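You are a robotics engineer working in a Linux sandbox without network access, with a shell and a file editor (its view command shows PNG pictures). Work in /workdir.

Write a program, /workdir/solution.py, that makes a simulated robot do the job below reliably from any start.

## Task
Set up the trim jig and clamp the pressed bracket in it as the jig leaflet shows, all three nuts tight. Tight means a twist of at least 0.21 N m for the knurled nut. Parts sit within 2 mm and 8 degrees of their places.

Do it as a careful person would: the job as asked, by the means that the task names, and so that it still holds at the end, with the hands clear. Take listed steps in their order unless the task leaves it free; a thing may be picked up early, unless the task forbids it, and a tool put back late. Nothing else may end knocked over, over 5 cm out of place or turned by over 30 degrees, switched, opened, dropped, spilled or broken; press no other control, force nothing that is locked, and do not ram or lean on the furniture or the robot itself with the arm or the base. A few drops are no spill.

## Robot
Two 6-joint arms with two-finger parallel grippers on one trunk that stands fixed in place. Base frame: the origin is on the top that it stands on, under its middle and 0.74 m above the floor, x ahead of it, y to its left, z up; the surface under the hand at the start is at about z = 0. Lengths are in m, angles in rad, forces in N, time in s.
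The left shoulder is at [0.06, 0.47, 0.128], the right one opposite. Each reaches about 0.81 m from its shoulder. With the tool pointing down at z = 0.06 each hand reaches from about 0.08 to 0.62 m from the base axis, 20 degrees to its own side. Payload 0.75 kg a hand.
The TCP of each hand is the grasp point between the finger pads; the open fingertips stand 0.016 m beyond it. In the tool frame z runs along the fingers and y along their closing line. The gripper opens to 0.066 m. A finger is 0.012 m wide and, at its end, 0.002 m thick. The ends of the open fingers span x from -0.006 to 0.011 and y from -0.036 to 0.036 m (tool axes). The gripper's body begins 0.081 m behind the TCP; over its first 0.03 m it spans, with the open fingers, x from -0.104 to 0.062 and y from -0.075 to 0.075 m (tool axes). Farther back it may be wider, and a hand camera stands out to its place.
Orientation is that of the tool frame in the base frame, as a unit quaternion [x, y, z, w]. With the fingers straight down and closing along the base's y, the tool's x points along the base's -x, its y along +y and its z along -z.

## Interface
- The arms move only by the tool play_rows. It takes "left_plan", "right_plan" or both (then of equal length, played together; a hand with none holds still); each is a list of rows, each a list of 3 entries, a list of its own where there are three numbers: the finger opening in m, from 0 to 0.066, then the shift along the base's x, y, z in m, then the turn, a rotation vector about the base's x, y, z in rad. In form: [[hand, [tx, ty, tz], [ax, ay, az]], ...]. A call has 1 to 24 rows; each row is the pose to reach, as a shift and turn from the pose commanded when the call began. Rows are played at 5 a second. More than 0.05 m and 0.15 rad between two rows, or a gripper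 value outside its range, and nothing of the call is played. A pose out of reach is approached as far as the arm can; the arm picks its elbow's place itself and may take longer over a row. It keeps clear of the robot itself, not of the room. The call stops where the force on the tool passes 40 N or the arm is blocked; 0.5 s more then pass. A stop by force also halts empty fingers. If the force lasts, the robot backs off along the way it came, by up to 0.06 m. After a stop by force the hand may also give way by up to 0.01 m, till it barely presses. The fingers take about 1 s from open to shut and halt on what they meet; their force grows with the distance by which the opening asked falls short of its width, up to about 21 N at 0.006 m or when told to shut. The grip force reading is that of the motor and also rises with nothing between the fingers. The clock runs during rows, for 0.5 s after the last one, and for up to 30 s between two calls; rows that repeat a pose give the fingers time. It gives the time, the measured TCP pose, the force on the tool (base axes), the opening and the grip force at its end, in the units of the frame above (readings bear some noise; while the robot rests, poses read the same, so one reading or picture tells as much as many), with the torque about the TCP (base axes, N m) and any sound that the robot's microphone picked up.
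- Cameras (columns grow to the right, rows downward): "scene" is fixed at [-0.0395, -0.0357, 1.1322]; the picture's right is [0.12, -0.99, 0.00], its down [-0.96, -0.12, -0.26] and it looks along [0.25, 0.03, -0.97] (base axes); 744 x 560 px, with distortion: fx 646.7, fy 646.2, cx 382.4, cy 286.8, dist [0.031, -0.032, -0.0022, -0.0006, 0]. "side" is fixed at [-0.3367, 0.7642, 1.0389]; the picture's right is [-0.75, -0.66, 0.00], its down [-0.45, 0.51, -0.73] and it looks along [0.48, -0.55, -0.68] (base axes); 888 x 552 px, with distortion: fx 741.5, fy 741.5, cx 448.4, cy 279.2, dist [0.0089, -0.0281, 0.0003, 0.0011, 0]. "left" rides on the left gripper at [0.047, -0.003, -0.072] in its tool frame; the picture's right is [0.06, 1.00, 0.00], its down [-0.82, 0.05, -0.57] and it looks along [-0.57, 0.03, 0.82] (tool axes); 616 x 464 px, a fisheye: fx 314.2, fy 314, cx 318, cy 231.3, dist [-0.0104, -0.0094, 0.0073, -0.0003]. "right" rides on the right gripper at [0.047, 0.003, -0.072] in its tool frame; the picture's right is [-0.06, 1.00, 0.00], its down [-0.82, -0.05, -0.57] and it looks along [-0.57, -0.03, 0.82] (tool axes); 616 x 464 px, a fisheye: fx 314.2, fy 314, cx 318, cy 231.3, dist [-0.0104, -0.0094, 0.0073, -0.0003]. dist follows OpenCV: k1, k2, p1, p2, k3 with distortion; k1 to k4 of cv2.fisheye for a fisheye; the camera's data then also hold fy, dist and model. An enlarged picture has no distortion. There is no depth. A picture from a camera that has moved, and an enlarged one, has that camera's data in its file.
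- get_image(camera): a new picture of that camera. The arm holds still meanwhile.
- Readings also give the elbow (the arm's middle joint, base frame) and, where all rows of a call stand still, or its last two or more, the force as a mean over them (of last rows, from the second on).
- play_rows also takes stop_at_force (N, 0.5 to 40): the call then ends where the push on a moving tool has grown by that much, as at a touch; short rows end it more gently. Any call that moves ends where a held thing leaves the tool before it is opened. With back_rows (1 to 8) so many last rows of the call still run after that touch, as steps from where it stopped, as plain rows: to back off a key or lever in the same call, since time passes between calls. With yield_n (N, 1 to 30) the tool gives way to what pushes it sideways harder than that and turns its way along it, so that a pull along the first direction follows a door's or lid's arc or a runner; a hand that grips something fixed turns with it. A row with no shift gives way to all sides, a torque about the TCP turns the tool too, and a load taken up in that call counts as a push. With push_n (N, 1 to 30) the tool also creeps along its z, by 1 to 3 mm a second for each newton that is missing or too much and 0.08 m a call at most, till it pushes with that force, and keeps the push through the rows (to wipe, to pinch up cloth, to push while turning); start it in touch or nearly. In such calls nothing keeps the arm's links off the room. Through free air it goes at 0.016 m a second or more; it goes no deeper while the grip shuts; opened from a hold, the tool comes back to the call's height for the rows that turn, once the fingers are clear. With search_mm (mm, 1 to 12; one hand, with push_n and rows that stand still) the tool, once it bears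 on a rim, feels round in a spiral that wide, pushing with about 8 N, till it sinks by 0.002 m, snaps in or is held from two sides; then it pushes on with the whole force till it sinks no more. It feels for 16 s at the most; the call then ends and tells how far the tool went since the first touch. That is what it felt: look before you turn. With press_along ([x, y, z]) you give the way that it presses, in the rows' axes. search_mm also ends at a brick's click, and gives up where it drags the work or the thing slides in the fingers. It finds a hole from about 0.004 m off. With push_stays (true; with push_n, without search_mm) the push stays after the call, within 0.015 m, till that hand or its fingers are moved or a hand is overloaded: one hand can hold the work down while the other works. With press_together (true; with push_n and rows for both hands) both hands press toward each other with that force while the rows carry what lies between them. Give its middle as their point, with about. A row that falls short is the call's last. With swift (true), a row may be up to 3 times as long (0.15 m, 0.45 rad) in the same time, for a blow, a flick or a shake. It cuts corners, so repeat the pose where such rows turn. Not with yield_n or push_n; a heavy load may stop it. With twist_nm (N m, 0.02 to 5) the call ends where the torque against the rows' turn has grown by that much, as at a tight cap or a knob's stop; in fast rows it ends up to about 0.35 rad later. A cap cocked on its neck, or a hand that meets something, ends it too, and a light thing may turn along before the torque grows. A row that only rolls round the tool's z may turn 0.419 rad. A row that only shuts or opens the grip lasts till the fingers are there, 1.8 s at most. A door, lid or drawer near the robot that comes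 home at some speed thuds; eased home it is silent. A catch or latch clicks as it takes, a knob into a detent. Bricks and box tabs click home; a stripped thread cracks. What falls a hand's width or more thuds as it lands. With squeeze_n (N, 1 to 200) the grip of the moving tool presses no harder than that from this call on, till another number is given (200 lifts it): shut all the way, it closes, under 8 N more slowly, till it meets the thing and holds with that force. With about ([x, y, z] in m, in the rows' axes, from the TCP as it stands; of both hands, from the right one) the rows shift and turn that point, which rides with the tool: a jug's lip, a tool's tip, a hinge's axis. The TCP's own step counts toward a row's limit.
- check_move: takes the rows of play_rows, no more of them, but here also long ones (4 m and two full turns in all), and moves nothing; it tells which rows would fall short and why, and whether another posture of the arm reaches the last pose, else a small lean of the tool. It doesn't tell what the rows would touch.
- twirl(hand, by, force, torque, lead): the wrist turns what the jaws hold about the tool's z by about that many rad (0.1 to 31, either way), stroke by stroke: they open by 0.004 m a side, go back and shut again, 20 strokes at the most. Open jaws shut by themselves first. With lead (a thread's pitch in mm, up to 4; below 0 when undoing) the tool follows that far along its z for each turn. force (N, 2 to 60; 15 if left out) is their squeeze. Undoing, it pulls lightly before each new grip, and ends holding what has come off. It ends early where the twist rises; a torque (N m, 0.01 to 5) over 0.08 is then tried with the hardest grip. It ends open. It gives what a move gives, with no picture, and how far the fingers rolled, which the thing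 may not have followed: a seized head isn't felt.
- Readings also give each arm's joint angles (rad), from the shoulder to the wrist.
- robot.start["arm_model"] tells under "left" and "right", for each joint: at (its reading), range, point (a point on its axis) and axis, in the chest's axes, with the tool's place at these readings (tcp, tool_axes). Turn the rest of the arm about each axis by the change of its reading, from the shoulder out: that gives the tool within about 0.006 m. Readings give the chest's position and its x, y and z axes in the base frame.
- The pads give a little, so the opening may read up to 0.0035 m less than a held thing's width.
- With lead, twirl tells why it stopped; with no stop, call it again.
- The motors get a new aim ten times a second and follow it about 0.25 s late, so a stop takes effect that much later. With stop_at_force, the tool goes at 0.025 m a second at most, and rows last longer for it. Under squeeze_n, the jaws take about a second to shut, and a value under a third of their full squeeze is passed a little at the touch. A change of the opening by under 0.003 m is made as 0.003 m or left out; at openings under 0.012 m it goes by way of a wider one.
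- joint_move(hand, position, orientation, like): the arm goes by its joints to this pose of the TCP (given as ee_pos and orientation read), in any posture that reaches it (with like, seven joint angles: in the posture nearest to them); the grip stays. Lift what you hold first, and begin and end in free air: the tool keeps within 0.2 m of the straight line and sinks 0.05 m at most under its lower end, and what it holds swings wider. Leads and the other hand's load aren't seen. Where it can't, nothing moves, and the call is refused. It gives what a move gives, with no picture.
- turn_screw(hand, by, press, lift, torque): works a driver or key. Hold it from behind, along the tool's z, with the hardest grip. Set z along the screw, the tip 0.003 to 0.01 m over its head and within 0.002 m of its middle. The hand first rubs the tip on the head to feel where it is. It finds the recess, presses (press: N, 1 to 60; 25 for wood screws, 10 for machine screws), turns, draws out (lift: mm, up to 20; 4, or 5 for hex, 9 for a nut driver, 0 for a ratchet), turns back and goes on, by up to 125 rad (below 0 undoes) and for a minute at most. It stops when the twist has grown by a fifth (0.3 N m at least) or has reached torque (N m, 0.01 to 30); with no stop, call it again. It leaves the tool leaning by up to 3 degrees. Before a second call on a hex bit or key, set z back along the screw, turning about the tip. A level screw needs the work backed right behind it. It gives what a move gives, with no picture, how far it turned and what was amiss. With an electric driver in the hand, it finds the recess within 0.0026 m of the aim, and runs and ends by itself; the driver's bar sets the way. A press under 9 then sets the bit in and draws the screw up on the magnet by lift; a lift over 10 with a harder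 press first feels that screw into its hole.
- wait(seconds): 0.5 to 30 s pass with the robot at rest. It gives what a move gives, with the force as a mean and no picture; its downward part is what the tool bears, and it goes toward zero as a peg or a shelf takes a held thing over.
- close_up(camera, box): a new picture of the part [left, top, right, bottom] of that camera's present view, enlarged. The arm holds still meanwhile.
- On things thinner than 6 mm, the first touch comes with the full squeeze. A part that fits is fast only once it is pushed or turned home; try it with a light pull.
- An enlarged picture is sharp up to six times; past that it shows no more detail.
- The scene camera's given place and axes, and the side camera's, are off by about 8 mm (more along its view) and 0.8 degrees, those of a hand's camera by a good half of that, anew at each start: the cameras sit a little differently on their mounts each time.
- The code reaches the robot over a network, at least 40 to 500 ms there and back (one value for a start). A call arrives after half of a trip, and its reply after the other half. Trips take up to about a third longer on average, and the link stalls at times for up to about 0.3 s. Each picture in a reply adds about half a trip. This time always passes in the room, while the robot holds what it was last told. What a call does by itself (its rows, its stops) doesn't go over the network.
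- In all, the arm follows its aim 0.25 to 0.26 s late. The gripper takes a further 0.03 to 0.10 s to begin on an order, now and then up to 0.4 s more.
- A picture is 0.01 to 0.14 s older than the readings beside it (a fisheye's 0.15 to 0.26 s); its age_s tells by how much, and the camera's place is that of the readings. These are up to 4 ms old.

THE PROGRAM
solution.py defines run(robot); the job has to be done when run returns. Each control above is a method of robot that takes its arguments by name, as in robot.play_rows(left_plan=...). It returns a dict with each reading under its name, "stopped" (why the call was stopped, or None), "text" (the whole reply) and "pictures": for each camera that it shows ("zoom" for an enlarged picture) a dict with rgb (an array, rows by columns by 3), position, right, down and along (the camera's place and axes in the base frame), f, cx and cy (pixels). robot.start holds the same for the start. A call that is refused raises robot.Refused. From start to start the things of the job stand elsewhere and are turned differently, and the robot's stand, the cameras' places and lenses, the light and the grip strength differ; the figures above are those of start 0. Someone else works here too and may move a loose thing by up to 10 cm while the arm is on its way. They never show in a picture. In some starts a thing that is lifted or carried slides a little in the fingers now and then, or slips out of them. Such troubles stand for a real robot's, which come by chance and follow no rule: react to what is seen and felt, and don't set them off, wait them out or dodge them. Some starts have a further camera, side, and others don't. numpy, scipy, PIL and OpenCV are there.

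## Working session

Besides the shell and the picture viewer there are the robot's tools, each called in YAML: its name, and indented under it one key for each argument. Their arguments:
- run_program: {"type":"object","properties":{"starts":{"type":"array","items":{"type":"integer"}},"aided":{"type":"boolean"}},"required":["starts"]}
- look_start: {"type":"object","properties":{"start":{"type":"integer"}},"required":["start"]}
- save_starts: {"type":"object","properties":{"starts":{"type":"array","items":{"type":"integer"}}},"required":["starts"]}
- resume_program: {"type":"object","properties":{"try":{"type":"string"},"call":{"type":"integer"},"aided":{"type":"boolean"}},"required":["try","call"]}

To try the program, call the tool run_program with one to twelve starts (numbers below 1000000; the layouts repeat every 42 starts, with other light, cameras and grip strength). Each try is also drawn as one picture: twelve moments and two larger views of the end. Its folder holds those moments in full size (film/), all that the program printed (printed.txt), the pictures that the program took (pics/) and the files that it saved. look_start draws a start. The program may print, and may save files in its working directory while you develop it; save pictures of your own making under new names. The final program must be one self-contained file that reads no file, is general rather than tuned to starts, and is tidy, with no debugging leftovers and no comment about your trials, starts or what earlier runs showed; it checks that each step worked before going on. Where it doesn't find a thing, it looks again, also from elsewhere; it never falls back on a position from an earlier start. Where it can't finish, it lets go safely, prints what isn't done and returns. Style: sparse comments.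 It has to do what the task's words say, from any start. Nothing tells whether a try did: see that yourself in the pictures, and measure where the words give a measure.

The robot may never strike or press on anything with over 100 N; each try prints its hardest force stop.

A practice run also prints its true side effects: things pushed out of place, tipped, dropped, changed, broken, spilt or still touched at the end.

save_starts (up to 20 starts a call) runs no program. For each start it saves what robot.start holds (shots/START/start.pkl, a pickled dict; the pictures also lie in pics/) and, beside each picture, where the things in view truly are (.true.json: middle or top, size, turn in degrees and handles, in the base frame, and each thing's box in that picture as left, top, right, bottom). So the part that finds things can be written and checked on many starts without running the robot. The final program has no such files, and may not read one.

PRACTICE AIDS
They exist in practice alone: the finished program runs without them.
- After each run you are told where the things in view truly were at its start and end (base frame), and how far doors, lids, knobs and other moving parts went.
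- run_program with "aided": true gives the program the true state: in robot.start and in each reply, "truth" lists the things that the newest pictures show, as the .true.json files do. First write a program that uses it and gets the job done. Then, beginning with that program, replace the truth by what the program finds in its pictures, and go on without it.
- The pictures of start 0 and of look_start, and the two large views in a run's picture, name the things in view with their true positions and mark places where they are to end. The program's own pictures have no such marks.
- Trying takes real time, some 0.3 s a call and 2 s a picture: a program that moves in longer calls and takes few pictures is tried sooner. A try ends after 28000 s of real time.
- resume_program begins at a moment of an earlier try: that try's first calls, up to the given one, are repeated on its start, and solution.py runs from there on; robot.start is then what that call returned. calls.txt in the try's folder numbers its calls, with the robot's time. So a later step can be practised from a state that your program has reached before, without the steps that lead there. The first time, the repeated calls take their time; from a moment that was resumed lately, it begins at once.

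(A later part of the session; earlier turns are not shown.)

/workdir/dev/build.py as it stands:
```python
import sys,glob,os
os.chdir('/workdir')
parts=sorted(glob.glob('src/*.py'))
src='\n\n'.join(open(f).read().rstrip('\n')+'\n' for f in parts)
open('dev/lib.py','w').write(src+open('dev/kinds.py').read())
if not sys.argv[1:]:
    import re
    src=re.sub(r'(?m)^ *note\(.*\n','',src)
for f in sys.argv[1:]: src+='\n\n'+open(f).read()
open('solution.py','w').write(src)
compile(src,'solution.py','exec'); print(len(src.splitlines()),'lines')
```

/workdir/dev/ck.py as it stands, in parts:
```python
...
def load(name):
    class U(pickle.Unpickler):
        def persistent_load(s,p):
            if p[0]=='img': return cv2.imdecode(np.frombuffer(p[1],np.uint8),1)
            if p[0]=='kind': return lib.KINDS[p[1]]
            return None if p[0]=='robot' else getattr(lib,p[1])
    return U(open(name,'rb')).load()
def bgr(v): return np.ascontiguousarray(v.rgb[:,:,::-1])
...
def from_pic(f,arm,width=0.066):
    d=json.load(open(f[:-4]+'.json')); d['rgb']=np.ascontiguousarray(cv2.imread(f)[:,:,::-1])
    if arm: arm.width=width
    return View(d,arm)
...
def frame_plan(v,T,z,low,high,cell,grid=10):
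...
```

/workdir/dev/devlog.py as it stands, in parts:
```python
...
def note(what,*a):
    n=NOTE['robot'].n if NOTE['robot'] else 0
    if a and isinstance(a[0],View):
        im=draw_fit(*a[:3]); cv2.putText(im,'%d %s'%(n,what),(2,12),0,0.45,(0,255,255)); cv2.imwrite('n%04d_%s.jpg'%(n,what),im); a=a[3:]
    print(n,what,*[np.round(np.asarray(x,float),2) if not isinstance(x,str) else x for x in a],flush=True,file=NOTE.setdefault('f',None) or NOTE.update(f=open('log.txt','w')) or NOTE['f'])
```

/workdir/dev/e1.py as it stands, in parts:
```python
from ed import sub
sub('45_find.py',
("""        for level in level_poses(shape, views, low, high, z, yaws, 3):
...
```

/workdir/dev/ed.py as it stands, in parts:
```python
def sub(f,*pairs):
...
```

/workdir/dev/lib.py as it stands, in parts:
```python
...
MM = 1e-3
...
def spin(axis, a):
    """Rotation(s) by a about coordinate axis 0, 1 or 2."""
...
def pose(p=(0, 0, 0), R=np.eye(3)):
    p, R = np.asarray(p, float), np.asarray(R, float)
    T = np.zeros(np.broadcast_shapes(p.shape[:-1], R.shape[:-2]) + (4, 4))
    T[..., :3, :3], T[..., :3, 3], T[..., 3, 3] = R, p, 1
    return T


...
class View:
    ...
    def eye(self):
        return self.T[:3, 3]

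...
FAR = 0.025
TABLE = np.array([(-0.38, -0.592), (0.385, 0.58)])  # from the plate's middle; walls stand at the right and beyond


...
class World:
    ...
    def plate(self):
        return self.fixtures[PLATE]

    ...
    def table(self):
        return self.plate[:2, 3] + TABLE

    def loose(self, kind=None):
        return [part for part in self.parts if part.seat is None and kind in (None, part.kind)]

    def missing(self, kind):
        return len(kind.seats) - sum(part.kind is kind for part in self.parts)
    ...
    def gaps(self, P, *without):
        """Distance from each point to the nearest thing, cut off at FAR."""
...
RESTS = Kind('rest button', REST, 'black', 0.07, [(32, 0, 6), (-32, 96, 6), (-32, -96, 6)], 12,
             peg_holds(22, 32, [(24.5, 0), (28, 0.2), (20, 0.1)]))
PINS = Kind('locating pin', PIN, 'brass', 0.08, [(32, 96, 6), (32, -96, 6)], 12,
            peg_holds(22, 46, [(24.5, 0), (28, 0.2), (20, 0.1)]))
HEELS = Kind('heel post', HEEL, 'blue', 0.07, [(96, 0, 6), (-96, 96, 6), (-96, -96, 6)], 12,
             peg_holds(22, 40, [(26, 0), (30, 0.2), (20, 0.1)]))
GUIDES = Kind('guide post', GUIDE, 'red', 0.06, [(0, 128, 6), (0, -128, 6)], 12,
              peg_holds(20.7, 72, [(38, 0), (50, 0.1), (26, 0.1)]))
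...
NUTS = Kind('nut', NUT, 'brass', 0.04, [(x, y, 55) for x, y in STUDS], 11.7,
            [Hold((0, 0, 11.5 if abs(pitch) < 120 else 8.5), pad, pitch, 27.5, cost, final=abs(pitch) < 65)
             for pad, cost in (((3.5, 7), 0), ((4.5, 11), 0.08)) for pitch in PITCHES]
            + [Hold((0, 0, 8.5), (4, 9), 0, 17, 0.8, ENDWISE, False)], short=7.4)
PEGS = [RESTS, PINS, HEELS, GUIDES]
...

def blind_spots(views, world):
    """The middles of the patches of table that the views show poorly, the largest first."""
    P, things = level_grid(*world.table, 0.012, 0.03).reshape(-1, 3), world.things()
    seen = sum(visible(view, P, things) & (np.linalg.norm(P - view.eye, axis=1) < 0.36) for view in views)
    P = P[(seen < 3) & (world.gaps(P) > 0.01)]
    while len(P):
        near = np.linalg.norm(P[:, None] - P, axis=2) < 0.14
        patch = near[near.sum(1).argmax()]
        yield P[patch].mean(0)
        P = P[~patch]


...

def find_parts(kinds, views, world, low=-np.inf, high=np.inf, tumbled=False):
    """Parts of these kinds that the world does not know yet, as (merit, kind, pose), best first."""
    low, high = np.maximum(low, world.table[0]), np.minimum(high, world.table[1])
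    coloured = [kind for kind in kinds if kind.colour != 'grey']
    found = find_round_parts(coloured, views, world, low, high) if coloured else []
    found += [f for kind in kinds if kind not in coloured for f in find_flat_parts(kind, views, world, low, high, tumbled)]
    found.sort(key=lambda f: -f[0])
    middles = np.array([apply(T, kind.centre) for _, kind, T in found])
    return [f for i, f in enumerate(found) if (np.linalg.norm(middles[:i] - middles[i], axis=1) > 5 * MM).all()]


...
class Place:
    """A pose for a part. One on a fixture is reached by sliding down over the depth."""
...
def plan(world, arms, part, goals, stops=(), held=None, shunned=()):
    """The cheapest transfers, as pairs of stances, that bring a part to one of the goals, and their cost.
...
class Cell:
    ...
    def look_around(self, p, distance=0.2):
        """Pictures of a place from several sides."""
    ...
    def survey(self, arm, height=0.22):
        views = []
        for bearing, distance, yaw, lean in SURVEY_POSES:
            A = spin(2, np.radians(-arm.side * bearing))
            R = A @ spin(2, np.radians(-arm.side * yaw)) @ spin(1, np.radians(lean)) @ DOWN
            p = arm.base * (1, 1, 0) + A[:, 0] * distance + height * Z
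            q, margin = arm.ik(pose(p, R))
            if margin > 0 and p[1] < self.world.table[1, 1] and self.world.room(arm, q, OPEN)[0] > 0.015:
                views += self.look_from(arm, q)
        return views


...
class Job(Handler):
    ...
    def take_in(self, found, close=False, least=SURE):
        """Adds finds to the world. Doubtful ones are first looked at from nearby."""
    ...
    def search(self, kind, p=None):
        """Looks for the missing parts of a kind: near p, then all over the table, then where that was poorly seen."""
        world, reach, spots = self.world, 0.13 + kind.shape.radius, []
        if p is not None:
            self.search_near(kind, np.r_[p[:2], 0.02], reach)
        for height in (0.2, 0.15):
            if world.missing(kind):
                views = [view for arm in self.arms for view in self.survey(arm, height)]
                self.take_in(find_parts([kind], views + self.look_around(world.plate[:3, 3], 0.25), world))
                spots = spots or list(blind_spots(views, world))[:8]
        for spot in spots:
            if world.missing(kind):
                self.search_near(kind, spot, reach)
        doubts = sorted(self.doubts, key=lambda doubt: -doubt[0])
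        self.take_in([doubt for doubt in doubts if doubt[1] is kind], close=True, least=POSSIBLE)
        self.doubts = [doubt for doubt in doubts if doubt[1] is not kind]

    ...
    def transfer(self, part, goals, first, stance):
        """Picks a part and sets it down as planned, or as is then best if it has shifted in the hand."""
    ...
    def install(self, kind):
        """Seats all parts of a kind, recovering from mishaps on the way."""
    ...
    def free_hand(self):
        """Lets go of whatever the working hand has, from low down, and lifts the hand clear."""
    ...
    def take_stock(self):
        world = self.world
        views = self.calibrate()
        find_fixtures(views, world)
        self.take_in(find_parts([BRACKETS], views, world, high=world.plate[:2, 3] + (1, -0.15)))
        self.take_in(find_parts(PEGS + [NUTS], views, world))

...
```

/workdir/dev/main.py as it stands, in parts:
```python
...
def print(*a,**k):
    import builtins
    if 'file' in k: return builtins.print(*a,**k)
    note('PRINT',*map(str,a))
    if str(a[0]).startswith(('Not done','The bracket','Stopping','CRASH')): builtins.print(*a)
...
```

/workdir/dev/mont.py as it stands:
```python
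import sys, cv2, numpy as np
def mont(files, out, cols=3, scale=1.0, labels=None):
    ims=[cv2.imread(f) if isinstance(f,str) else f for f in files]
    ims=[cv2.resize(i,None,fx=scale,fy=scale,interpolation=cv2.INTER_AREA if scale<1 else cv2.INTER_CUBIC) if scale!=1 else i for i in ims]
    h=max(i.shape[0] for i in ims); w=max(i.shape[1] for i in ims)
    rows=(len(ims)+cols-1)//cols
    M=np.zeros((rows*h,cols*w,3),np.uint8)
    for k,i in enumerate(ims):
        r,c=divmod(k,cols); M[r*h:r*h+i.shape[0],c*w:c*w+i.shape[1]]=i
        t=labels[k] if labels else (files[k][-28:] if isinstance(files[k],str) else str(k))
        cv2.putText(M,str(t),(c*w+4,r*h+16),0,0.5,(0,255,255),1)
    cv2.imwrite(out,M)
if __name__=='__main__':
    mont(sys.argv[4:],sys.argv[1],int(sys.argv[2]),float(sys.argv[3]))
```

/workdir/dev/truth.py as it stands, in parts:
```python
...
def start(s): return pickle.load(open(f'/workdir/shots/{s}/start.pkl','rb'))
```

View /workdir/v/a.png

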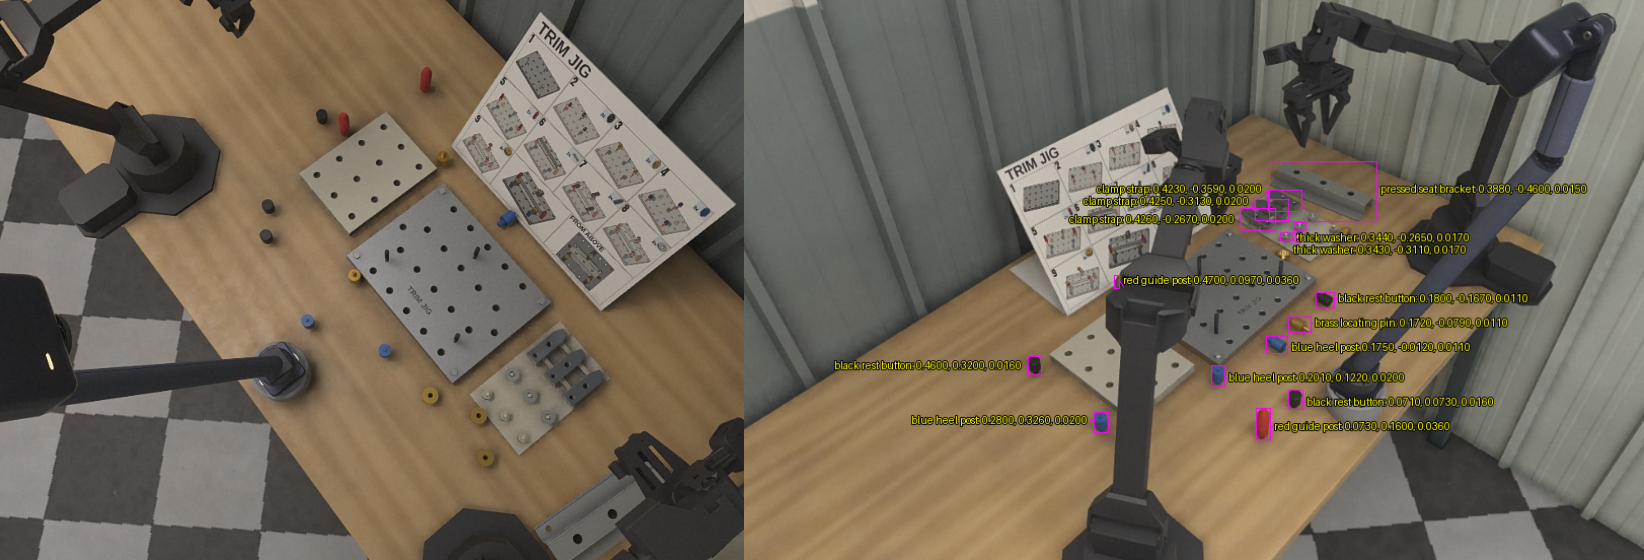

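```bash
cd /workdir/dev; cat > t40.py <<'E'
from ck import *
import glob,json
ims=[];pls=[]
for run in ['058_start268','058_start271','058_start274','056_start260','056_start263','056_start265']:
    best=None
    for f in sorted(glob.glob('../runs/%s/pics/*_left.png'%run))[:22]:
        d=json.load(open(f[:-4]+'.json'))
        s=d['along'][1]
        if best is None or s>best[0]: best=(s,f)
    print(best)
    v=from_pic(best[1],None)
    ims.append(cv2.resize(bgr(v),(500,376)))
    pls.append(frame_plan(v,np.eye(4),0,(-300,200),(950,1800),5,grid=200))
W=np.hstack(pls)
cv2.imwrite('../v/a.png',np.vstack([np.hstack(ims[:3]),np.hstack(ims[3:]),W]))
E
python3 t40.py
```

```text
(0.581, '../runs/058_start268/pics/013_left.png')
(0.531, '../runs/058_start271/pics/013_left.png')
(0.5777, '../runs/058_start274/pics/013_left.png')
(0.6185, '../runs/056_start260/pics/013_left.png')
(0.5932, '../runs/056_start263/pics/013_left.png')
(0.5338, '../runs/056_start265/pics/013_left.png')
```

View /workdir/v/a.png

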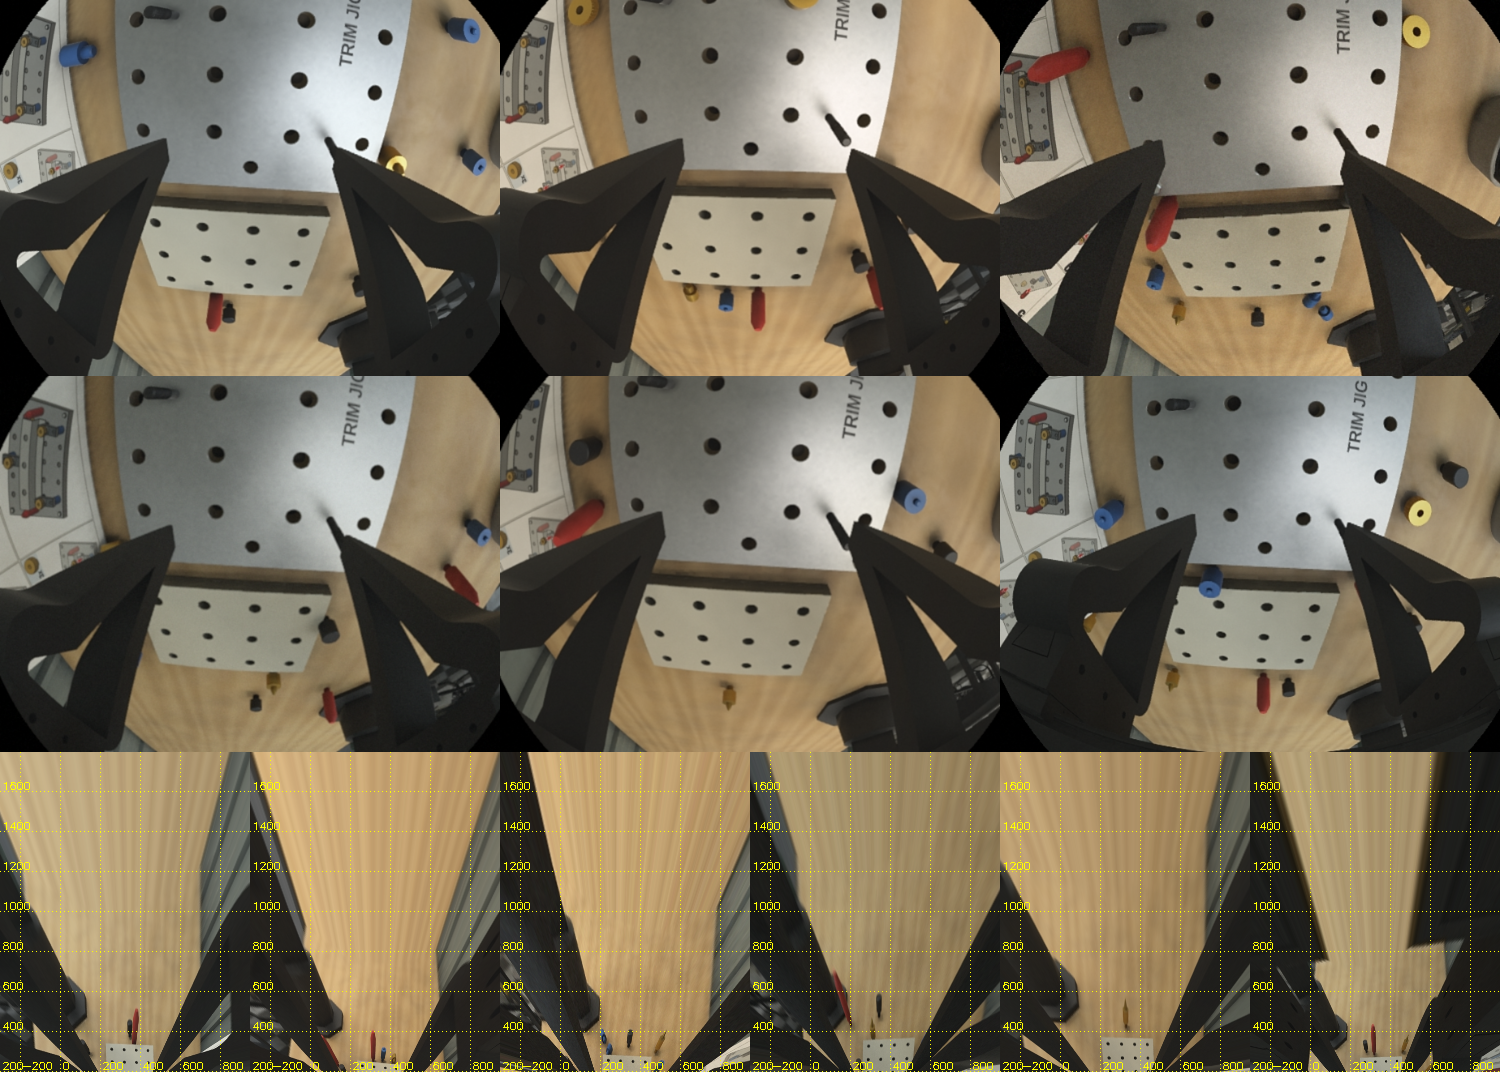

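```bash
cd /workdir/dev; cat > t40.py <<'E'
from ck import *
import glob,json
pls=[]
for f in ['058_start268/pics/135_left.png','058_start268/pics/298_left.png','058_start268/pics/000_side.png']:
    v=from_pic('../runs/'+f,None)
    pls.append(frame_plan(v,np.eye(4),0,(-300,200),(950,2200),3,grid=200))
cv2.imwrite('../v/a.png',np.hstack(pls))
E
python3 t40.py; cat ../src/50_plan.py; cat stress6.py; cat main.py; sed -n 60,260p ../src/10_arm.py
```

```text
# ---------------------------------------------------------------- planning how a part gets to its seat

LIFT = 0.045
GAPES = (15 * MM, 7 * MM)
FINGERTIP = np.array([(x, 0, FINGER[-1, 0]) for x in FINGER[-1, 1:3]])


class Place:
    """A pose for a part. One on a fixture is reached by sliding down over the depth."""

    def __init__(self, T, cost=0.0, fixture=None, depth=0.0, seat=None):
        self.T, self.cost, self.fixture, self.depth, self.seat = T, cost, fixture, depth, seat


class Stance:
    """How an arm holds a part at a place."""

    def __init__(self, arm, hold, place, symmetry, opening):
        self.arm, self.hold, self.place, self.symmetry, self.opening = arm, hold, place, symmetry, opening
        self.tool = place.T @ symmetry @ hold.G


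def way_in(T):
    """The direction from which open fingers come to pose(s) T: as nearly from above as they can."""
    return unit(Z - T[..., 2:3, 1] * T[..., :3, 1])


def similar(tools, T):
    return (np.abs(tools - T).max((-2, -1)) < 0.3) & (np.linalg.norm(tools[..., :3, 3] - T[:3, 3], axis=-1) < 0.012)


def reach_costs(arm, T, mass):
    """The cost of working at tool poses T, as far as the arm alone goes."""
    margin = np.minimum(arm.ik(T)[1], arm.ik(shifted(T, LIFT * way_in(T)))[1] + 0.03)
    tilt = np.arccos(np.clip(-T[..., 2, 2], -1, 1))
    burden = 50 * mass ** 2 * ramp(np.linalg.norm(T[..., :2, 3] - arm.base[:2], axis=-1), 0.52, 0.6)
    cost = 0.3 * tilt ** 2 + 0.5 * ramp(margin, 0.25, 0) ** 2 + np.abs(T[..., 2, 1]) + burden
    return np.where((margin > 0) & (tilt < 1.15) & (np.abs(T[..., 2, 1]) < 0.6), cost, np.inf)


def room_costs(world, arm, T, width, *without):
    """The cost of the narrowness at tool poses T and above them, and the best opening for each."""
    poses = shifted(T[:, None], np.array([0, 0.3, 1])[:, None] * LIFT * way_in(T)[:, None])
    q = arm.ik(poses)[0].reshape(-1, 6)
    costs, openings = np.full(len(T), np.inf), np.zeros(len(T))
    shut = world.room(arm, q[::3], width, *without)
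    for gape, extra in zip(GAPES, (0, 0.25)):
        if costs.min() > extra + 0.1:
            opening = min(width + gape, OPEN)
            room = np.minimum(shut, world.room(arm, q, opening, *without).reshape(len(T), -1).min(1))
            cost = np.where(room > 0.6 * MM, extra + 0.8 * ramp(room, 0.009, 0) ** 2 + ramp(room, 0.003, 0), np.inf)
            openings[cost < costs], costs = opening, np.minimum(cost, costs)
    return costs, openings


def is_free(world, part, T, margin):
    """Whether the other loose parts leave room for the part at pose T and above it."""
    P = apply(T, part.kind.skin) + np.arange(0.003, LIFT, 0.007)[:, None, None] * Z
    return all(other.kind.shape.distance(apply(inv(other.T), P)).min() > margin for other in world.parts
               if other is not part and other.seat is None and np.linalg.norm(other.middle - T[:3, 3]) < 0.25)


def seats_for(world, kind):
    """The places at which parts of this kind are still to be let go."""
    return [Place(shifted(T, kind.short * Z), 0, PLATE, kind.depth - kind.short, i) for i, T in world.free_seats(kind).items()]


def table_spots(world, part, count):
    """Free spots on the table: spread out, roomy and near the middle."""
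    P = level_grid((0.13, -0.4), (0.52, 0.45), 0.0, 0.01).reshape(-1, 3)
    reach = np.linalg.norm((part.kind.skin - part.kind.centre)[:, :2], axis=1).max()
    around = np.vstack([circle(0, 0, 12, r / MM, 12)[:, :3] for r in np.linspace(0.01, reach + 0.028, 4)])
    room = world.gaps(P[:, None] + around, part).min(1)
    worth = np.where(room > 3 * MM, room * 10 - np.abs(P[:, 1] - 0.01), -np.inf)
    spots = []
    while len(spots) < count and worth.max() > -np.inf:
        spots.append(P[worth.argmax()])
        worth[np.linalg.norm(P - spots[-1], axis=1) < 0.06 + 0.025 * len(spots)] = -np.inf
    return spots


def stopovers(world, part):
    """Places where the part can be set down and taken anew."""
    kind, places = part.kind, []
    if kind in PEGS:
        wanted = [tuple(np.round(T[:2, 3] / MM)) for peg in PEGS for T in peg.seats]
        holes = [(PLATE, at(*xy, 6), 0.3) for xy in HOLES if xy not in wanted]
        holes += [(RACK, at(*xy, 7), 0.1) for xy in RACK_HOLES if RACK in world.fixtures]
        places += [Place(world.fixtures[fixture] @ T, cost, fixture, kind.depth) for fixture, T, cost in holes]
    for p in table_spots(world, part, 6):
        if part.T[2, 2] < -0.9 and kind in (RESTS, NUTS):
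            places.append(Place(pose(p + kind.shape.box[1, 2] * Z, spin(0, np.pi)), 0.3))
        for yaw in np.arange(8) * np.pi / 4:
            if kind not in PEGS and (yaw == 0 or not kind.round):
                places.append(Place(flat(*p[:2], yaw), 0.1))
            if kind in PEGS or kind is NUTS:
                R = spin(2, yaw) @ spin(1, np.pi / 2)
                places.append(Place(pose(p + kind.shape.box[1, 0] * Z - R @ kind.centre, R), 0.6))
    return [place for place in places if is_free(world, part, place.T, 4 * MM)]


def pushing_poses(part, d):
    """Poses of shut fingers that can push a part along d: behind it, or with a corner pressed on its hole or rim."""
    skin, centre = apply(part.T, part.kind.skin), apply(part.T, part.kind.centre)
    lane = skin[np.abs((skin - centre) @ np.cross(Z, d)) < 6 * MM] - centre
    rear = lane[lane @ d < (lane @ d).min() + 2 * MM]
    behind = centre + ((rear @ d).min() - 6.5 * MM) * d + max(rear[:, 2].max() - 7 * MM, lane[:, 2].min() + 2 * MM) * Z
    hole = np.r_[part.T[:2, 3], skin[:, 2].max() - 3 * MM]
    spots = [hole - 1.5 * MM * d] + [hole + 9 * MM * d + 2 * MM * Z] * (part.kind is WASHERS)
    for R in spin(2, np.arctan2(d[1], d[0]) + np.array([0.5, -0.5]) * np.pi):
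        for lean in (0 * X, 0.3 * X, -0.3 * X, 0.3 * Y, -0.3 * Y):
            yield False, pose(behind, R @ turn(lean) @ DOWN) @ pose(-FINGERTIP.mean(0))
        if part.kind in (STRAPS, WASHERS, NUTS) and abs(part.T[2, 2]) > 0.9:
            for spot, side, lean in product(spots, (0, 0.4, -0.4), (0.5, -0.5, 0.25, -0.25)):
                yield True, pose(spot, R @ spin(0, side) @ spin(1, lean) @ DOWN) @ pose(-FINGERTIP[int(lean < 0)])


def shove_by(world, arms, part, move):
    """An arm and two poses of its shut fingers between which they push a part by so much, or None."""
    skin, others = apply(part.T, part.kind.skin) + 2 * MM * Z, world.without(part)
    if others.gaps(skin + np.linspace(0, move, 5)[:, None]).min() < min(others.gaps(skin).min(), 0) - MM:
        return None
    way = np.vstack([LIFT * Z, 0.3 * LIFT * Z, np.linspace(0, move + 4 * MM * unit(move), 5)])
    for (hooked, start), arm in product(sorted(pushing_poses(part, unit(move)), key=lambda p: p[0]), arms):
        q, margin = arm.ik(shifted(start, way + 1.2 * MM * Z))
        if margin.min() > 0.05 and others.room(arm, q, 0).min() > MM and (hooked or world.room(arm, q[:3], 0).min() > MM):
            return arm, *shifted(start, way[[2, -1]] - hooked * 4 * MM * Z)
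    return None


def plan_shove(world, arms, part):
    """A shove after which the part can be picked, or else one that topples it or brings it further into the open."""
    others = world.without(part)
    face = part.T[:3, 2] * (part.kind in (STRAPS, WASHERS) and abs(part.T[2, 2]) < 0.5)
    foot = np.r_[part.middle[:2], apply(part.T, part.kind.skin)[:, 2].min()]
    around = np.array([np.vstack([circle(0, 0, z, r, 16)[:, :3] for r in (8, 18, 26, 34)]) for z in range(8, 70, 8)]) + foot

    def worth(move):
        openness = np.clip(others.gaps(around + move).min(0), 0, 6 * MM).mean()
        return openness + 0.1 * min(abs(move @ face), 0.02) - 0.01 * np.linalg.norm(move)

    moves = [length * spin(2, a) @ X for length in (0.01, 0.02, 0.035, 0.055) for a in np.arange(24) * np.pi / 12]
    shoves = ((move, shove) for move in sorted(moves, key=worth, reverse=True) if (shove := shove_by(world, arms, part, move)))
    fallback, spots = None, stopovers(world, part)
    for move, shove in islice(shoves, 10):
        if plan(others, arms, Part(part.kind, shifted(part.T, move)), spots)[1]:
            return shove
        if not fallback and worth(move) > worth(0 * X):
            fallback = shove
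    return fallback


def plan(world, arms, part, goals, stops=(), held=None, shunned=()):
    """The cheapest transfers, as pairs of stances, that bring a part to one of the goals, and their cost.

    held is the arm and hold where the part is in a hand already. Collisions are checked only where it matters."""
    kind = part.kind
    goals = [goal for goal in goals if is_free(world, part, goal.T, 1.5 * MM)]
    if not goals or not (held or is_free(world, part, part.T, -1.5 * MM)):
        return np.inf, None
    places = [Place(part.T), *stops, *goals]
    holds = ([held[1]] if held else []) + kind.holds
    grips = [(arm, hold) for arm in arms for hold in holds]
    tools = np.array([place.T for place in places])[:, None, None] @ kind.symmetries @ np.array([h.G for h in holds])[:, None]
    costs = np.concatenate([reach_costs(arm, tools, kind.mass) for arm in arms], 1)
    for i, place in enumerate(places):
        if place.seat is not None:
            costs[i, [not hold.final for _, hold in grips]] = np.inf
    for arm, T in shunned:
        costs[:, arms.index(arm) * len(holds):][:, :len(holds)] += 0.7 * similar(tools, T)
    checked = {}
    if held:
        costs[0] = np.inf
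        costs[0, grips.index(held), 0], checked[0, grips.index(held)] = 0, np.zeros(len(kind.symmetries))
    fixed = np.array([hold.cost + 1 for _, hold in grips])
    extra = np.array([place.cost for place in places])
    while True:
        least = costs.min(2)
        ways = least[:, None] + least[None] + fixed
        step = ways.min(2) + extra
        step[len(places) - len(goals):] = step[:, 0] = np.inf
        total, paths = step[0], [[0, i] for i in range(len(places))]
        for _ in range(3 * bool(stops)):
            via = (total[:, None] + step).argmin(0)
            longer = total[via] + step[via, np.arange(len(places))]
            paths = [paths[v] + [i] if longer[i] < total[i] else paths[i] for i, v in enumerate(via)]
            total = np.minimum(total, longer)
        goal = len(places) - len(goals) + total[-len(goals):].argmin()
        if total[goal] == np.inf:
            return np.inf, None
        used = [(i, ways[a, b].argmin()) for a, b in zip(paths[goal], paths[goal][1:]) for i in (a, b)]
        unchecked = [key for key in used if key not in checked]
        if not unchecked:
            break
        for i, g in unchecked[:1] + [key for key in unchecked[1:] if key[0] == goal]:
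            (arm, hold), possible = grips[g], np.isfinite(costs[i, g])
            checked[i, g] = np.zeros(len(possible))
            narrow, checked[i, g][possible] = room_costs(world, arm, tools[i, g % len(holds), possible], hold.width, part)
            costs[i, g, possible] += narrow
    stances = [Stance(*grips[g], places[i], kind.symmetries[k := costs[i, g].argmin()], checked[i, g][k]) for i, g in used]
    return total[goal], list(zip(stances[::2], stances[1::2]))
import random
_Job2=Job
class Job(_Job2):
    """leaves parts in the table's outskirts and forgets where (practice only)"""
    def do(s):
        rng=random.Random(int(1e6*abs(s.robot.start['left_ee_pos'][0]+s.robot.start['right_ft_force'][0])))
        s.take_stock(); W=s.world; (x0,y0),(x1,y1)=W.table
        for kind in rng.sample([RESTS,PINS,HEELS],2):
            done=False
            for _ in range(40):
                p=rng.choice([(x0+rng.uniform(.025,.06),rng.uniform(-.3,.3)),(x1-rng.uniform(.04,.12),rng.uniform(y0+.05,y0+.3)),(x1-rng.uniform(.04,.12),rng.uniform(y1-.3,y1-.04)),(rng.uniform(.15,.4),y0+rng.uniform(.04,.08))])
                p=np.r_[p,0]
                if W.gaps(p[None]+0.02*Z)[0]<0.019: continue
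                goals=[Place(pose(p+kind.shape.box[1,0]*Z-R@kind.centre,R)) for R in spin(2,np.arange(8)*np.pi/4)@spin(1,np.pi/2)]
                for part in W.loose(kind):
                    tr=plan(W,s.arms,part,goals)[1]
                    if tr:
                        try: s.transfer(part,goals,*tr[0])
                        except Trouble as t: note('stress',str(t)); s.free_hand()
                        note('LEFT',kind.name,part.middle/MM); W.parts.remove(part); done=True; break
                if done: break
            s.install(kind); note('SEATED',kind.name)
import traceback
def desc(s):
    T=s.tool; R=T[:3,:3]
    return '%s(%.0f,%.0f,%.0f t%.0f o%.0f)'%(s.arm.name[0],*(T[:3,3]*1e3),np.degrees(np.arccos(-R[2,2])),s.opening*1e3)
_run=run; _Job=Job
def print(*a,**k):
    import builtins
    if 'file' in k: return builtins.print(*a,**k)
    note('PRINT',*map(str,a))
    if str(a[0]).startswith(('Not done','The bracket','Stopping','CRASH')): builtins.print(*a)
class Job(_Job):
    def __init__(s,robot): _Job.__init__(s,robot); NOTE['job']=s
    def install(s,kind):
        note('== install',kind.name,time.process_time())
        if kind is RESTS: save_state('w0.pkl',(s.arms,s.world))
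        _Job.install(s,kind)
    def recover(s,t):
        note('TEXT',' | '.join(l for l in s.busy.reply['text'].split('\n') if not l.startswith(('left_','right_','chest','clock','right joints','left joints')))[:300])
        save_state('t%d.pkl'%s.robot.n,(s.arms,s.world)); _Job.recover(s,t)
def run(robot):
    robot=Spy(robot); NOTE['robot']=robot
    try: _run(robot)
    except Exception: print('CRASH',traceback.format_exc()[-700:])
    j=NOTE['job']; save_state('ck.pkl',(j.arms,j.world)); note('END',time.process_time())
        q0 = np.arctan2(w[..., 1], w[..., 0])
        q1 = (np.arctan2(np.hypot(w[..., 0], w[..., 1]), w[..., 2]) - crank
              - np.arctan2(FOREARM * np.sin(bend), upper + FOREARM * np.cos(bend)))
        M = np.swapaxes(spin(2, q0) @ spin(1, q1 + bend + crank), -1, -2) @ R
        q = np.stack([q0, q1, bend + crank, np.arctan2(M[..., 1, 2], M[..., 0, 2]),
                      np.arccos(np.clip(M[..., 2, 2], -1, 1)),
                      np.arctan2(M[..., 2, 1], -M[..., 2, 0])], -1)
        return q, np.minimum(q - Q_LOW, Q_HIGH - q).min(-1)

    def jacobian(self, q, point=None):
        upper, fore, tool = self.links(q)
        point = tool[:3, 3] if point is None else point
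        wrist = fore[:3, 3] + fore[:3, 2] * FOREARM
        axes = np.array([Z, fore[:3, 1], fore[:3, 1], fore[:3, 2],
                         fore[:3, :3] @ spin(2, q[3])[:, 1], tool[:3, 2]])
        pivots = np.array([upper[:3, 3], upper[:3, 3], fore[:3, 3], wrist, wrist, wrist])
        return np.vstack([np.cross(axes, point - pivots).T, axes.T])

    @property
    def q(self):
        return self.reading + self.offsets

    @property
    def tool(self):
        return self.fk(self.q)

    @property
    def mount(self):
        return pose(self.mount_error[:3]) @ self.nominal_mount @ pose(R=turn(self.mount_error[3:]))

    def read(self, reply):
        q = np.delete(reply[self.name + '_joint angles'], 2) * self.signs
        J = self.jacobian(q)[:3]
        miss = reply[self.name + '_ee_pos'] - self.plain_fk(q)[:3, 3]
        self.reading = q + np.linalg.solve(J.T @ J + 0.02 * np.eye(6), J.T @ miss)
        self.width = reply[self.name + '_grip_width']
        self.torque = np.array(reply[self.name + '_wrist_torque'])
        self.reply = reply

    def slack(self, q):
        """How far each joint hangs from its aim under gravity, and half its dead band."""
        _, fore, tool = self.plain_links(q)
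        out = spin(2, q[0])[:, 0]
        elbow, tip = (fore[:3, 3] - self.base) @ out, (tool[:3, 3] - self.base) @ out
        wrist = elbow + FOREARM * fore[:3, 2] @ out
        torque = 9.81 * (0.65 * elbow + 0.845 * wrist + 0.30 * tip) - 6.0
        sag = np.array([0.3, 22.5 + 3.3 * torque, 6.0, 0.5, 0.3, 0.3]) * MM
        band = np.array([3.2, 19.5 + 2.0 * torque, 8.0, 3.0, 3.6, 3.4]) * MM
        return sag + self.give(q, -9.81 * self.load * Z), band

    def give(self, q, force, point=None):
        """Joint deflection under a force on the tool."""
        return self.jacobian(q, point)[:3].T @ force / np.array([250, 265, 227, 80, 90, 60.0])

    def sync(self, q):
        """Goes to q by an absolute move, after which the commanded pose is known."""
        aim = q - self.offsets - self.slack(q)[0]
        T = self.plain_fk(aim)
        self.read(self.robot.joint_move(
            hand=self.name, position=T[:3, 3].tolist(), like=np.insert(aim * self.signs, 2, 0).tolist(),
            orientation=Rotation.from_matrix(T[:3, :3]).as_quat().tolist()))
        self.aim, self.command, self.wander, self.lost = aim, T, np.zeros(6), False

    def lose_track(self):
        """After a move that the robot ended itself, the commanded pose can only be guessed."""
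        self.aim = self.reading - self.slack(self.q)[0]
        self.command, self.wander, self.lost = self.plain_fk(self.aim), np.zeros(6), True

    def play(self, aims, openings=None, **options):
        """Plays joint aims as rows. Returns why the call was stopped, or None."""
        openings = [self.opening] * len(aims) if openings is None else openings
        steps, last = [], self.aim
        for aim, opening in zip(aims, openings):
            n, most = int(abs(aim[5] - last[5])) + 1, 0.146 if (aim - last)[:5].any() else 0.41
            while True:
                between = np.linspace(last, aim, n + 1)
                T = self.plain_fk(between)
                excess = max(np.linalg.norm(np.diff(T[:, :3, 3], axis=0), axis=1).max() / 0.048,
                             np.linalg.norm(turn_of((T[1:] @ inv(T[:-1]))[:, :3, :3]), axis=1).max() / most)
                if excess <= 1:
                    break
                n = max(n + 1, int(n * excess))
            steps += [(q, opening) for q in between[1:]]
            last = aim
        for i in range(0, len(steps), 24):
            A, chunk = self.command, steps[i:i + 24]
            rows = [[float(opening), (B[:3, 3] - A[:3, 3]).round(4).tolist(),
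                     turn_of(B[:3, :3] @ A[:3, :3].T).round(4).tolist()]
                    for B, opening in ((self.plain_fk(aim), opening) for aim, opening in chunk)]
            self.read(self.robot.play_rows(**{self.name + '_plan': rows}, **options))
            self.aim, self.opening = chunk[-1]
            self.command = pose(A[:3, 3] + rows[-1][1], turn(rows[-1][2]) @ A[:3, :3])
            if self.reply['stopped'] or 'out of reach' in self.reply['text']:
                self.lose_track()
                return self.reply['stopped'] or 'out of reach'
        return None

    def aim_for(self, q, way):
        """The aim that drags each joint to q in the given direction."""
        sag, band = self.slack(q)
        return q - self.offsets - sag - self.wander + way * band

    def follow(self, path, opening=None, push=None, rest=1, **options):
        """Follows joint waypoints, leading each joint by its dead band."""
        aims, last, way = [], self.q, np.zeros(6)
        for q in path:
            moving = np.abs(q - last) > 0.6 * MM
            way = np.where(moving, np.sign(q - last), way)
            if not aims:
                aims.append(self.aim_for(last, 0.8 * way))
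            aims.append(self.aim_for(q, way))
            last = np.where(moving, q, last)
        if push is not None:
            aims += [aims[-1] + self.give(q, push) * f for f in (0.5, 1.0)]
        aims += [aims[-1]] * rest
        stopped = self.play(aims, None if opening is None else [opening] * len(aims), **options)
        if push is None and not stopped:
            self.learn(q, way)
        return stopped

    def learn(self, q, way):
        limit = np.inf if self.lost else 15 * MM
        self.wander = np.clip(self.wander + (self.q - q) * np.abs(way) * TRUST, -limit, limit)

    def line(self, T, step=0.03, start=None):
        """Joint waypoints on the straight line to pose T."""
        A = self.tool if start is None else start
        d, w = T[:3, 3] - A[:3, 3], turn_of(T[:3, :3] @ A[:3, :3].T)
        n = int(max(np.linalg.norm(d) / step, np.linalg.norm(w) / (3 * step))) + 1
        f = np.arange(1, n + 1)[:, None] / n
        q, margin = self.ik(pose(A[:3, 3] + f * d, turn(f * w) @ A[:3, :3]))
        if margin.min() < -0.09:
            raise Trouble('a pose is out of reach')
        return list(q)

    def miss(self, T, point):
        return np.r_[apply(T, point) - apply(self.tool, point), turn_of(T[:3, :3] @ self.tool[:3, :3].T)]

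    def nudge(self, T, point, tolerance):
        """One small move toward T. Joints stick and slip, so only those that are worth it are moved."""
        J = self.jacobian(self.q, apply(self.tool, point))
        Jw, error = J / tolerance[:, None], self.miss(T, point) / tolerance
        best = (np.inf, None, None)
        for joints in SUBSETS:
            step = np.zeros(6)
            step[joints] = np.linalg.solve(Jw[:, joints].T @ Jw[:, joints] + np.eye(joints.sum()) * 100,
                                           Jw[:, joints].T @ error)
            aim = np.where(joints, self.aim_for(self.q + step, np.sign(step)), self.aim)
            travel = np.linalg.norm(J[:3] @ (aim - self.aim))
            cost = (((Jw @ step - error) ** 2).sum() + ((Jw * SLIP * joints) ** 2).sum()
                    + min(travel, 0.015) * 0.06 * MM / tolerance[0] ** 2)
            best = min(best, (cost, step, aim), key=lambda b: b[0])
        goal = self.q + best[1]
        stopped = self.play([best[2]] * 2)
        if not stopped:
            self.learn(goal, np.sign(best[1]))
        return stopped

    def settle(self, T, point=(0, 0, 0), across=0.6 * MM, along=1.0 * MM, lean=0.015, tries=8):
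        """Small corrections till the given point of the tool is where pose T puts it."""
        for _ in range(tries):
            miss = self.miss(T, point)
            there = np.hypot(*miss[:2]) < across and abs(miss[2]) < along and np.linalg.norm(miss[3:]) < lean
            if there or self.nudge(T, point, np.array([across, across, along, lean, lean, lean])):
                return

    def dip(self, depth, point, force):
        """Lowers a point of the tool by the shoulder alone, then presses and stirs it so that it finds a chamfer."""
        q, way, tip = self.q, np.eye(6)[1], apply(self.tool, point)
        step = way * depth / -self.jacobian(q, tip)[2, 1]
        aims = [self.aim_for(q + f * step, way) for f in (0, 0.5, 1)]
        stirs = [self.give(q, -min(k / 2 + 0.5, 1) * force * Z, tip) + self.give(q, stir * spin(2, 1.2 * k) @ X, tip) * (1 - way)
                 for k, stir in enumerate([0] * 2 + [2.0] * 3 + [3.5] * 11 + [1.5, 0, 0])]
        return self.play(aims + [aims[-1] + stir for stir in stirs])

    def roll(self, to, **options):
        return self.play([np.r_[self.aim[:5], to - self.offsets[5]]] * 2, **options)

    def grip(self, opening):
        return self.play([self.aim], [opening])

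    def holds(self, width):
        """Whether the shut fingers have something of about this width between them."""
        return self.opening == 0 and abs(self.width + PAD_GIVE - width) < 3.5 * MM
```

View /workdir/v/a.png

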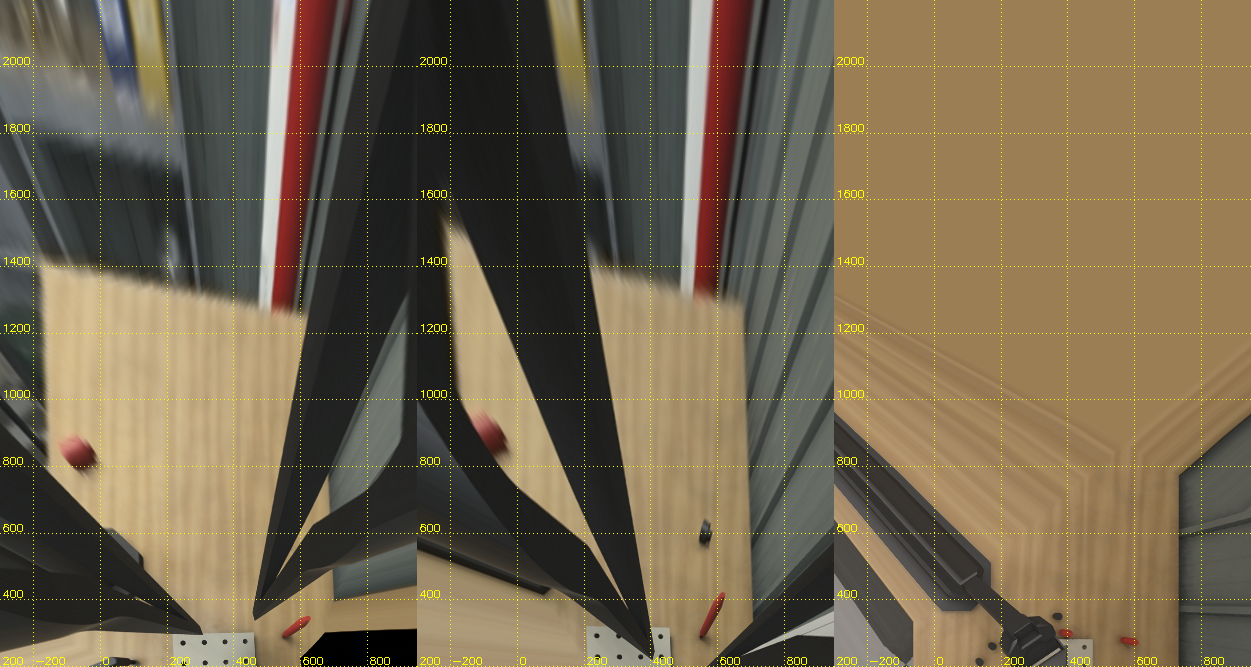

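```bash
cd /workdir/dev; cat > e_tmp.py <<'E'
from ed import sub
sub('40_world.py',
("""TABLE = np.array([(-0.38, -0.592), (0.385, 0.58)])  # from the plate's middle; walls stand at the right and beyond
""","""# Both from the plate's middle; walls stand at the table's right and beyond it.
TABLE = np.array([(-0.38, -0.592), (0.385, 1.2)])
WORKPLACE = np.minimum(TABLE, (np.inf, 0.58))
"""),
("""        return self.plate[:2, 3] + TABLE
""","""        return self.plate[:2, 3] + TABLE

    @property
    def workplace(self):
        return self.plate[:2, 3] + WORKPLACE
"""))
sub('45_find.py',
("def find_parts(kinds, views, world, low=-np.inf, high=np.inf, tumbled=False):","def find_parts(kinds, views, world, low, high, tumbled=False):"),
('''def blind_spots(views, world):
    """The middles of the patches of table that the views show poorly, the largest first."""
''','''def blind_spots(views, world, arms):
    """The middles of the patches of table within reach that the views show poorly, the largest first."""
'''),
("""    P = P[(seen < 3) & (world.gaps(P) > 0.01)]
""","""    reach = np.min([np.linalg.norm(P - arm.base, axis=1) for arm in arms], 0)
    P = P[(seen < 3) & (world.gaps(P) > 0.01) & (reach < 0.79)]
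"""))
sub('60_cell.py',("p[1] < self.world.table[1, 1]","p[1] < self.world.workplace[1, 1]"))
sub('80_job.py',
("near p, then all over the table, then where that was poorly seen.","near p, then all over the workplace, then on the rest of the table."),
("""                self.take_in(find_parts([kind], views + self.look_around(world.plate[:3, 3], 0.25), world))
                spots = spots or list(blind_spots(views, world))[:8]
        for spot in spots:
""","""                self.take_in(find_parts([kind], views + self.look_around(world.plate[:3, 3], 0.25), world, *world.workplace))
                spots = spots or list(islice(blind_spots(views, world, self.arms), 20))
        for spot in sorted(spots, key=lambda spot: np.linalg.norm(spot - (world.plate[:3, 3] if p is None else p))):
"""),
("views, world, high=world.plate[:2, 3] + (1, -0.15))","views, world, world.table[0], world.plate[:2, 3] + (1, -0.15))"),
("find_parts(PEGS + [NUTS], views, world))","find_parts(PEGS + [NUTS], views, world, *world.workplace))"))
E
python3 e_tmp.py; cat ed.py; cat > stress8.py <<'E'
import random
_Job2=Job
class Job(_Job2):
    """leaves parts on the far left of the bench and forgets where (practice only)"""
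    def do(s):
        rng=random.Random(int(1e6*abs(s.robot.start['left_ee_pos'][0]+s.robot.start['right_ft_force'][0])))
        s.take_stock(); W=s.world; (x0,y0),(x1,y1)=W.table
        for kind in [rng.choice([RESTS,RESTS,PINS]),rng.choice([HEELS,GUIDES,GUIDES])]:
            done=False
            for _ in range(60):
                p=np.r_[rng.uniform(x0+.02,x1-.04),rng.uniform(.55,1.1),0]
                if W.gaps(p[None]+0.02*Z)[0]<0.019: continue
                goals=[Place(pose(p+kind.shape.box[1,0]*Z-R@kind.centre,R)) for R in spin(2,np.arange(8)*np.pi/4)@spin(1,np.pi/2)]
                rng.shuffle(goals); goals=goals[:2]
                for part in W.loose(kind):
                    tr=plan(W,s.arms,part,goals)[1]
                    if tr:
                        try: s.transfer(part,goals,*tr[0])
                        except Trouble as t: note('stress',str(t)); s.free_hand()
                        note('LEFT',kind.name,part.middle/MM,p/MM); W.parts.remove(part); done=True; break
                if done: break
            s.install(kind); note('SEATED',kind.name)
E
cd ..; python3 dev/build.py dev/devlog.py dev/main.py dev/stress8.py; grep -n "find_parts(\|blind_spots(" solution.py; ls runs/057_start267; cat dev/lib.py | head -20
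```

```text
def sub(f,*pairs):
    f='/workdir/src/'+f
    s=open(f).read()
    for a,b in pairs:
        if isinstance(a,tuple): a=s[s.index(a[0]):s.index(a[1],s.index(a[0])) if a[1] else None]
        assert s.count(a)==1,(f,a,s.count(a))
        s=s.replace(a,b)
    open(f,'w').write(s)
2451 lines
1213:def blind_spots(views, world, arms):
1540:def find_parts(kinds, views, world, low, high, tumbled=False):
2145:        self.take_in(find_parts([kind], views, self.world, p[:2] - reach, p[:2] + reach, True), close, LIKELY if close else SURE)
2155:                self.take_in(find_parts([kind], views + self.look_around(world.plate[:3, 3], 0.25), world, *world.workplace))
2156:                spots = spots or list(islice(blind_spots(views, world, self.arms), 20))
2318:        self.take_in(find_parts([BRACKETS], views, world, world.table[0], world.plate[:2, 3] + (1, -0.15)))
2319:        self.take_in(find_parts(PEGS + [NUTS], views, world, *world.workplace))
calls.txt
ck.pkl
film
film.png
log.txt
n0080_relocate.jpg
n0091_fixture.jpg
n0091_held.jpg
n0099_relocate.jpg
n0102_relocate.jpg
n0108_fixture.jpg
n0108_held.jpg
n0115_relocate.jpg
n0127_relocate.jpg
n0146_relocate.jpg
n0164_relocate.jpg
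n0172_held.jpg
n0177_relocate.jpg
n0180_relocate.jpg
n0188_fixture.jpg
n0188_held.jpg
n0197_relocate.jpg
pics
printed.txt
solution.py
t115.pkl
t132.pkl
t149.pkl
w0.pkl
"""Sets up the trim jig and clamps the bracket in it, in the leaflet's order."""
from contextlib import suppress
from copy import copy
from functools import cache, lru_cache
from itertools import islice, product

import cv2
import numpy as np
from numpy.lib.stride_tricks import sliding_window_view
from scipy.ndimage import grey_dilation, grey_opening, map_coordinates
from scipy.optimize import least_squares
from scipy.spatial.transform import Rotation

MM = 1e-3
X, Y, Z = np.eye(3)
DOWN = np.diag([-1.0, 1.0, -1.0])


class Trouble(Exception):
    """A step did not work out."""
```

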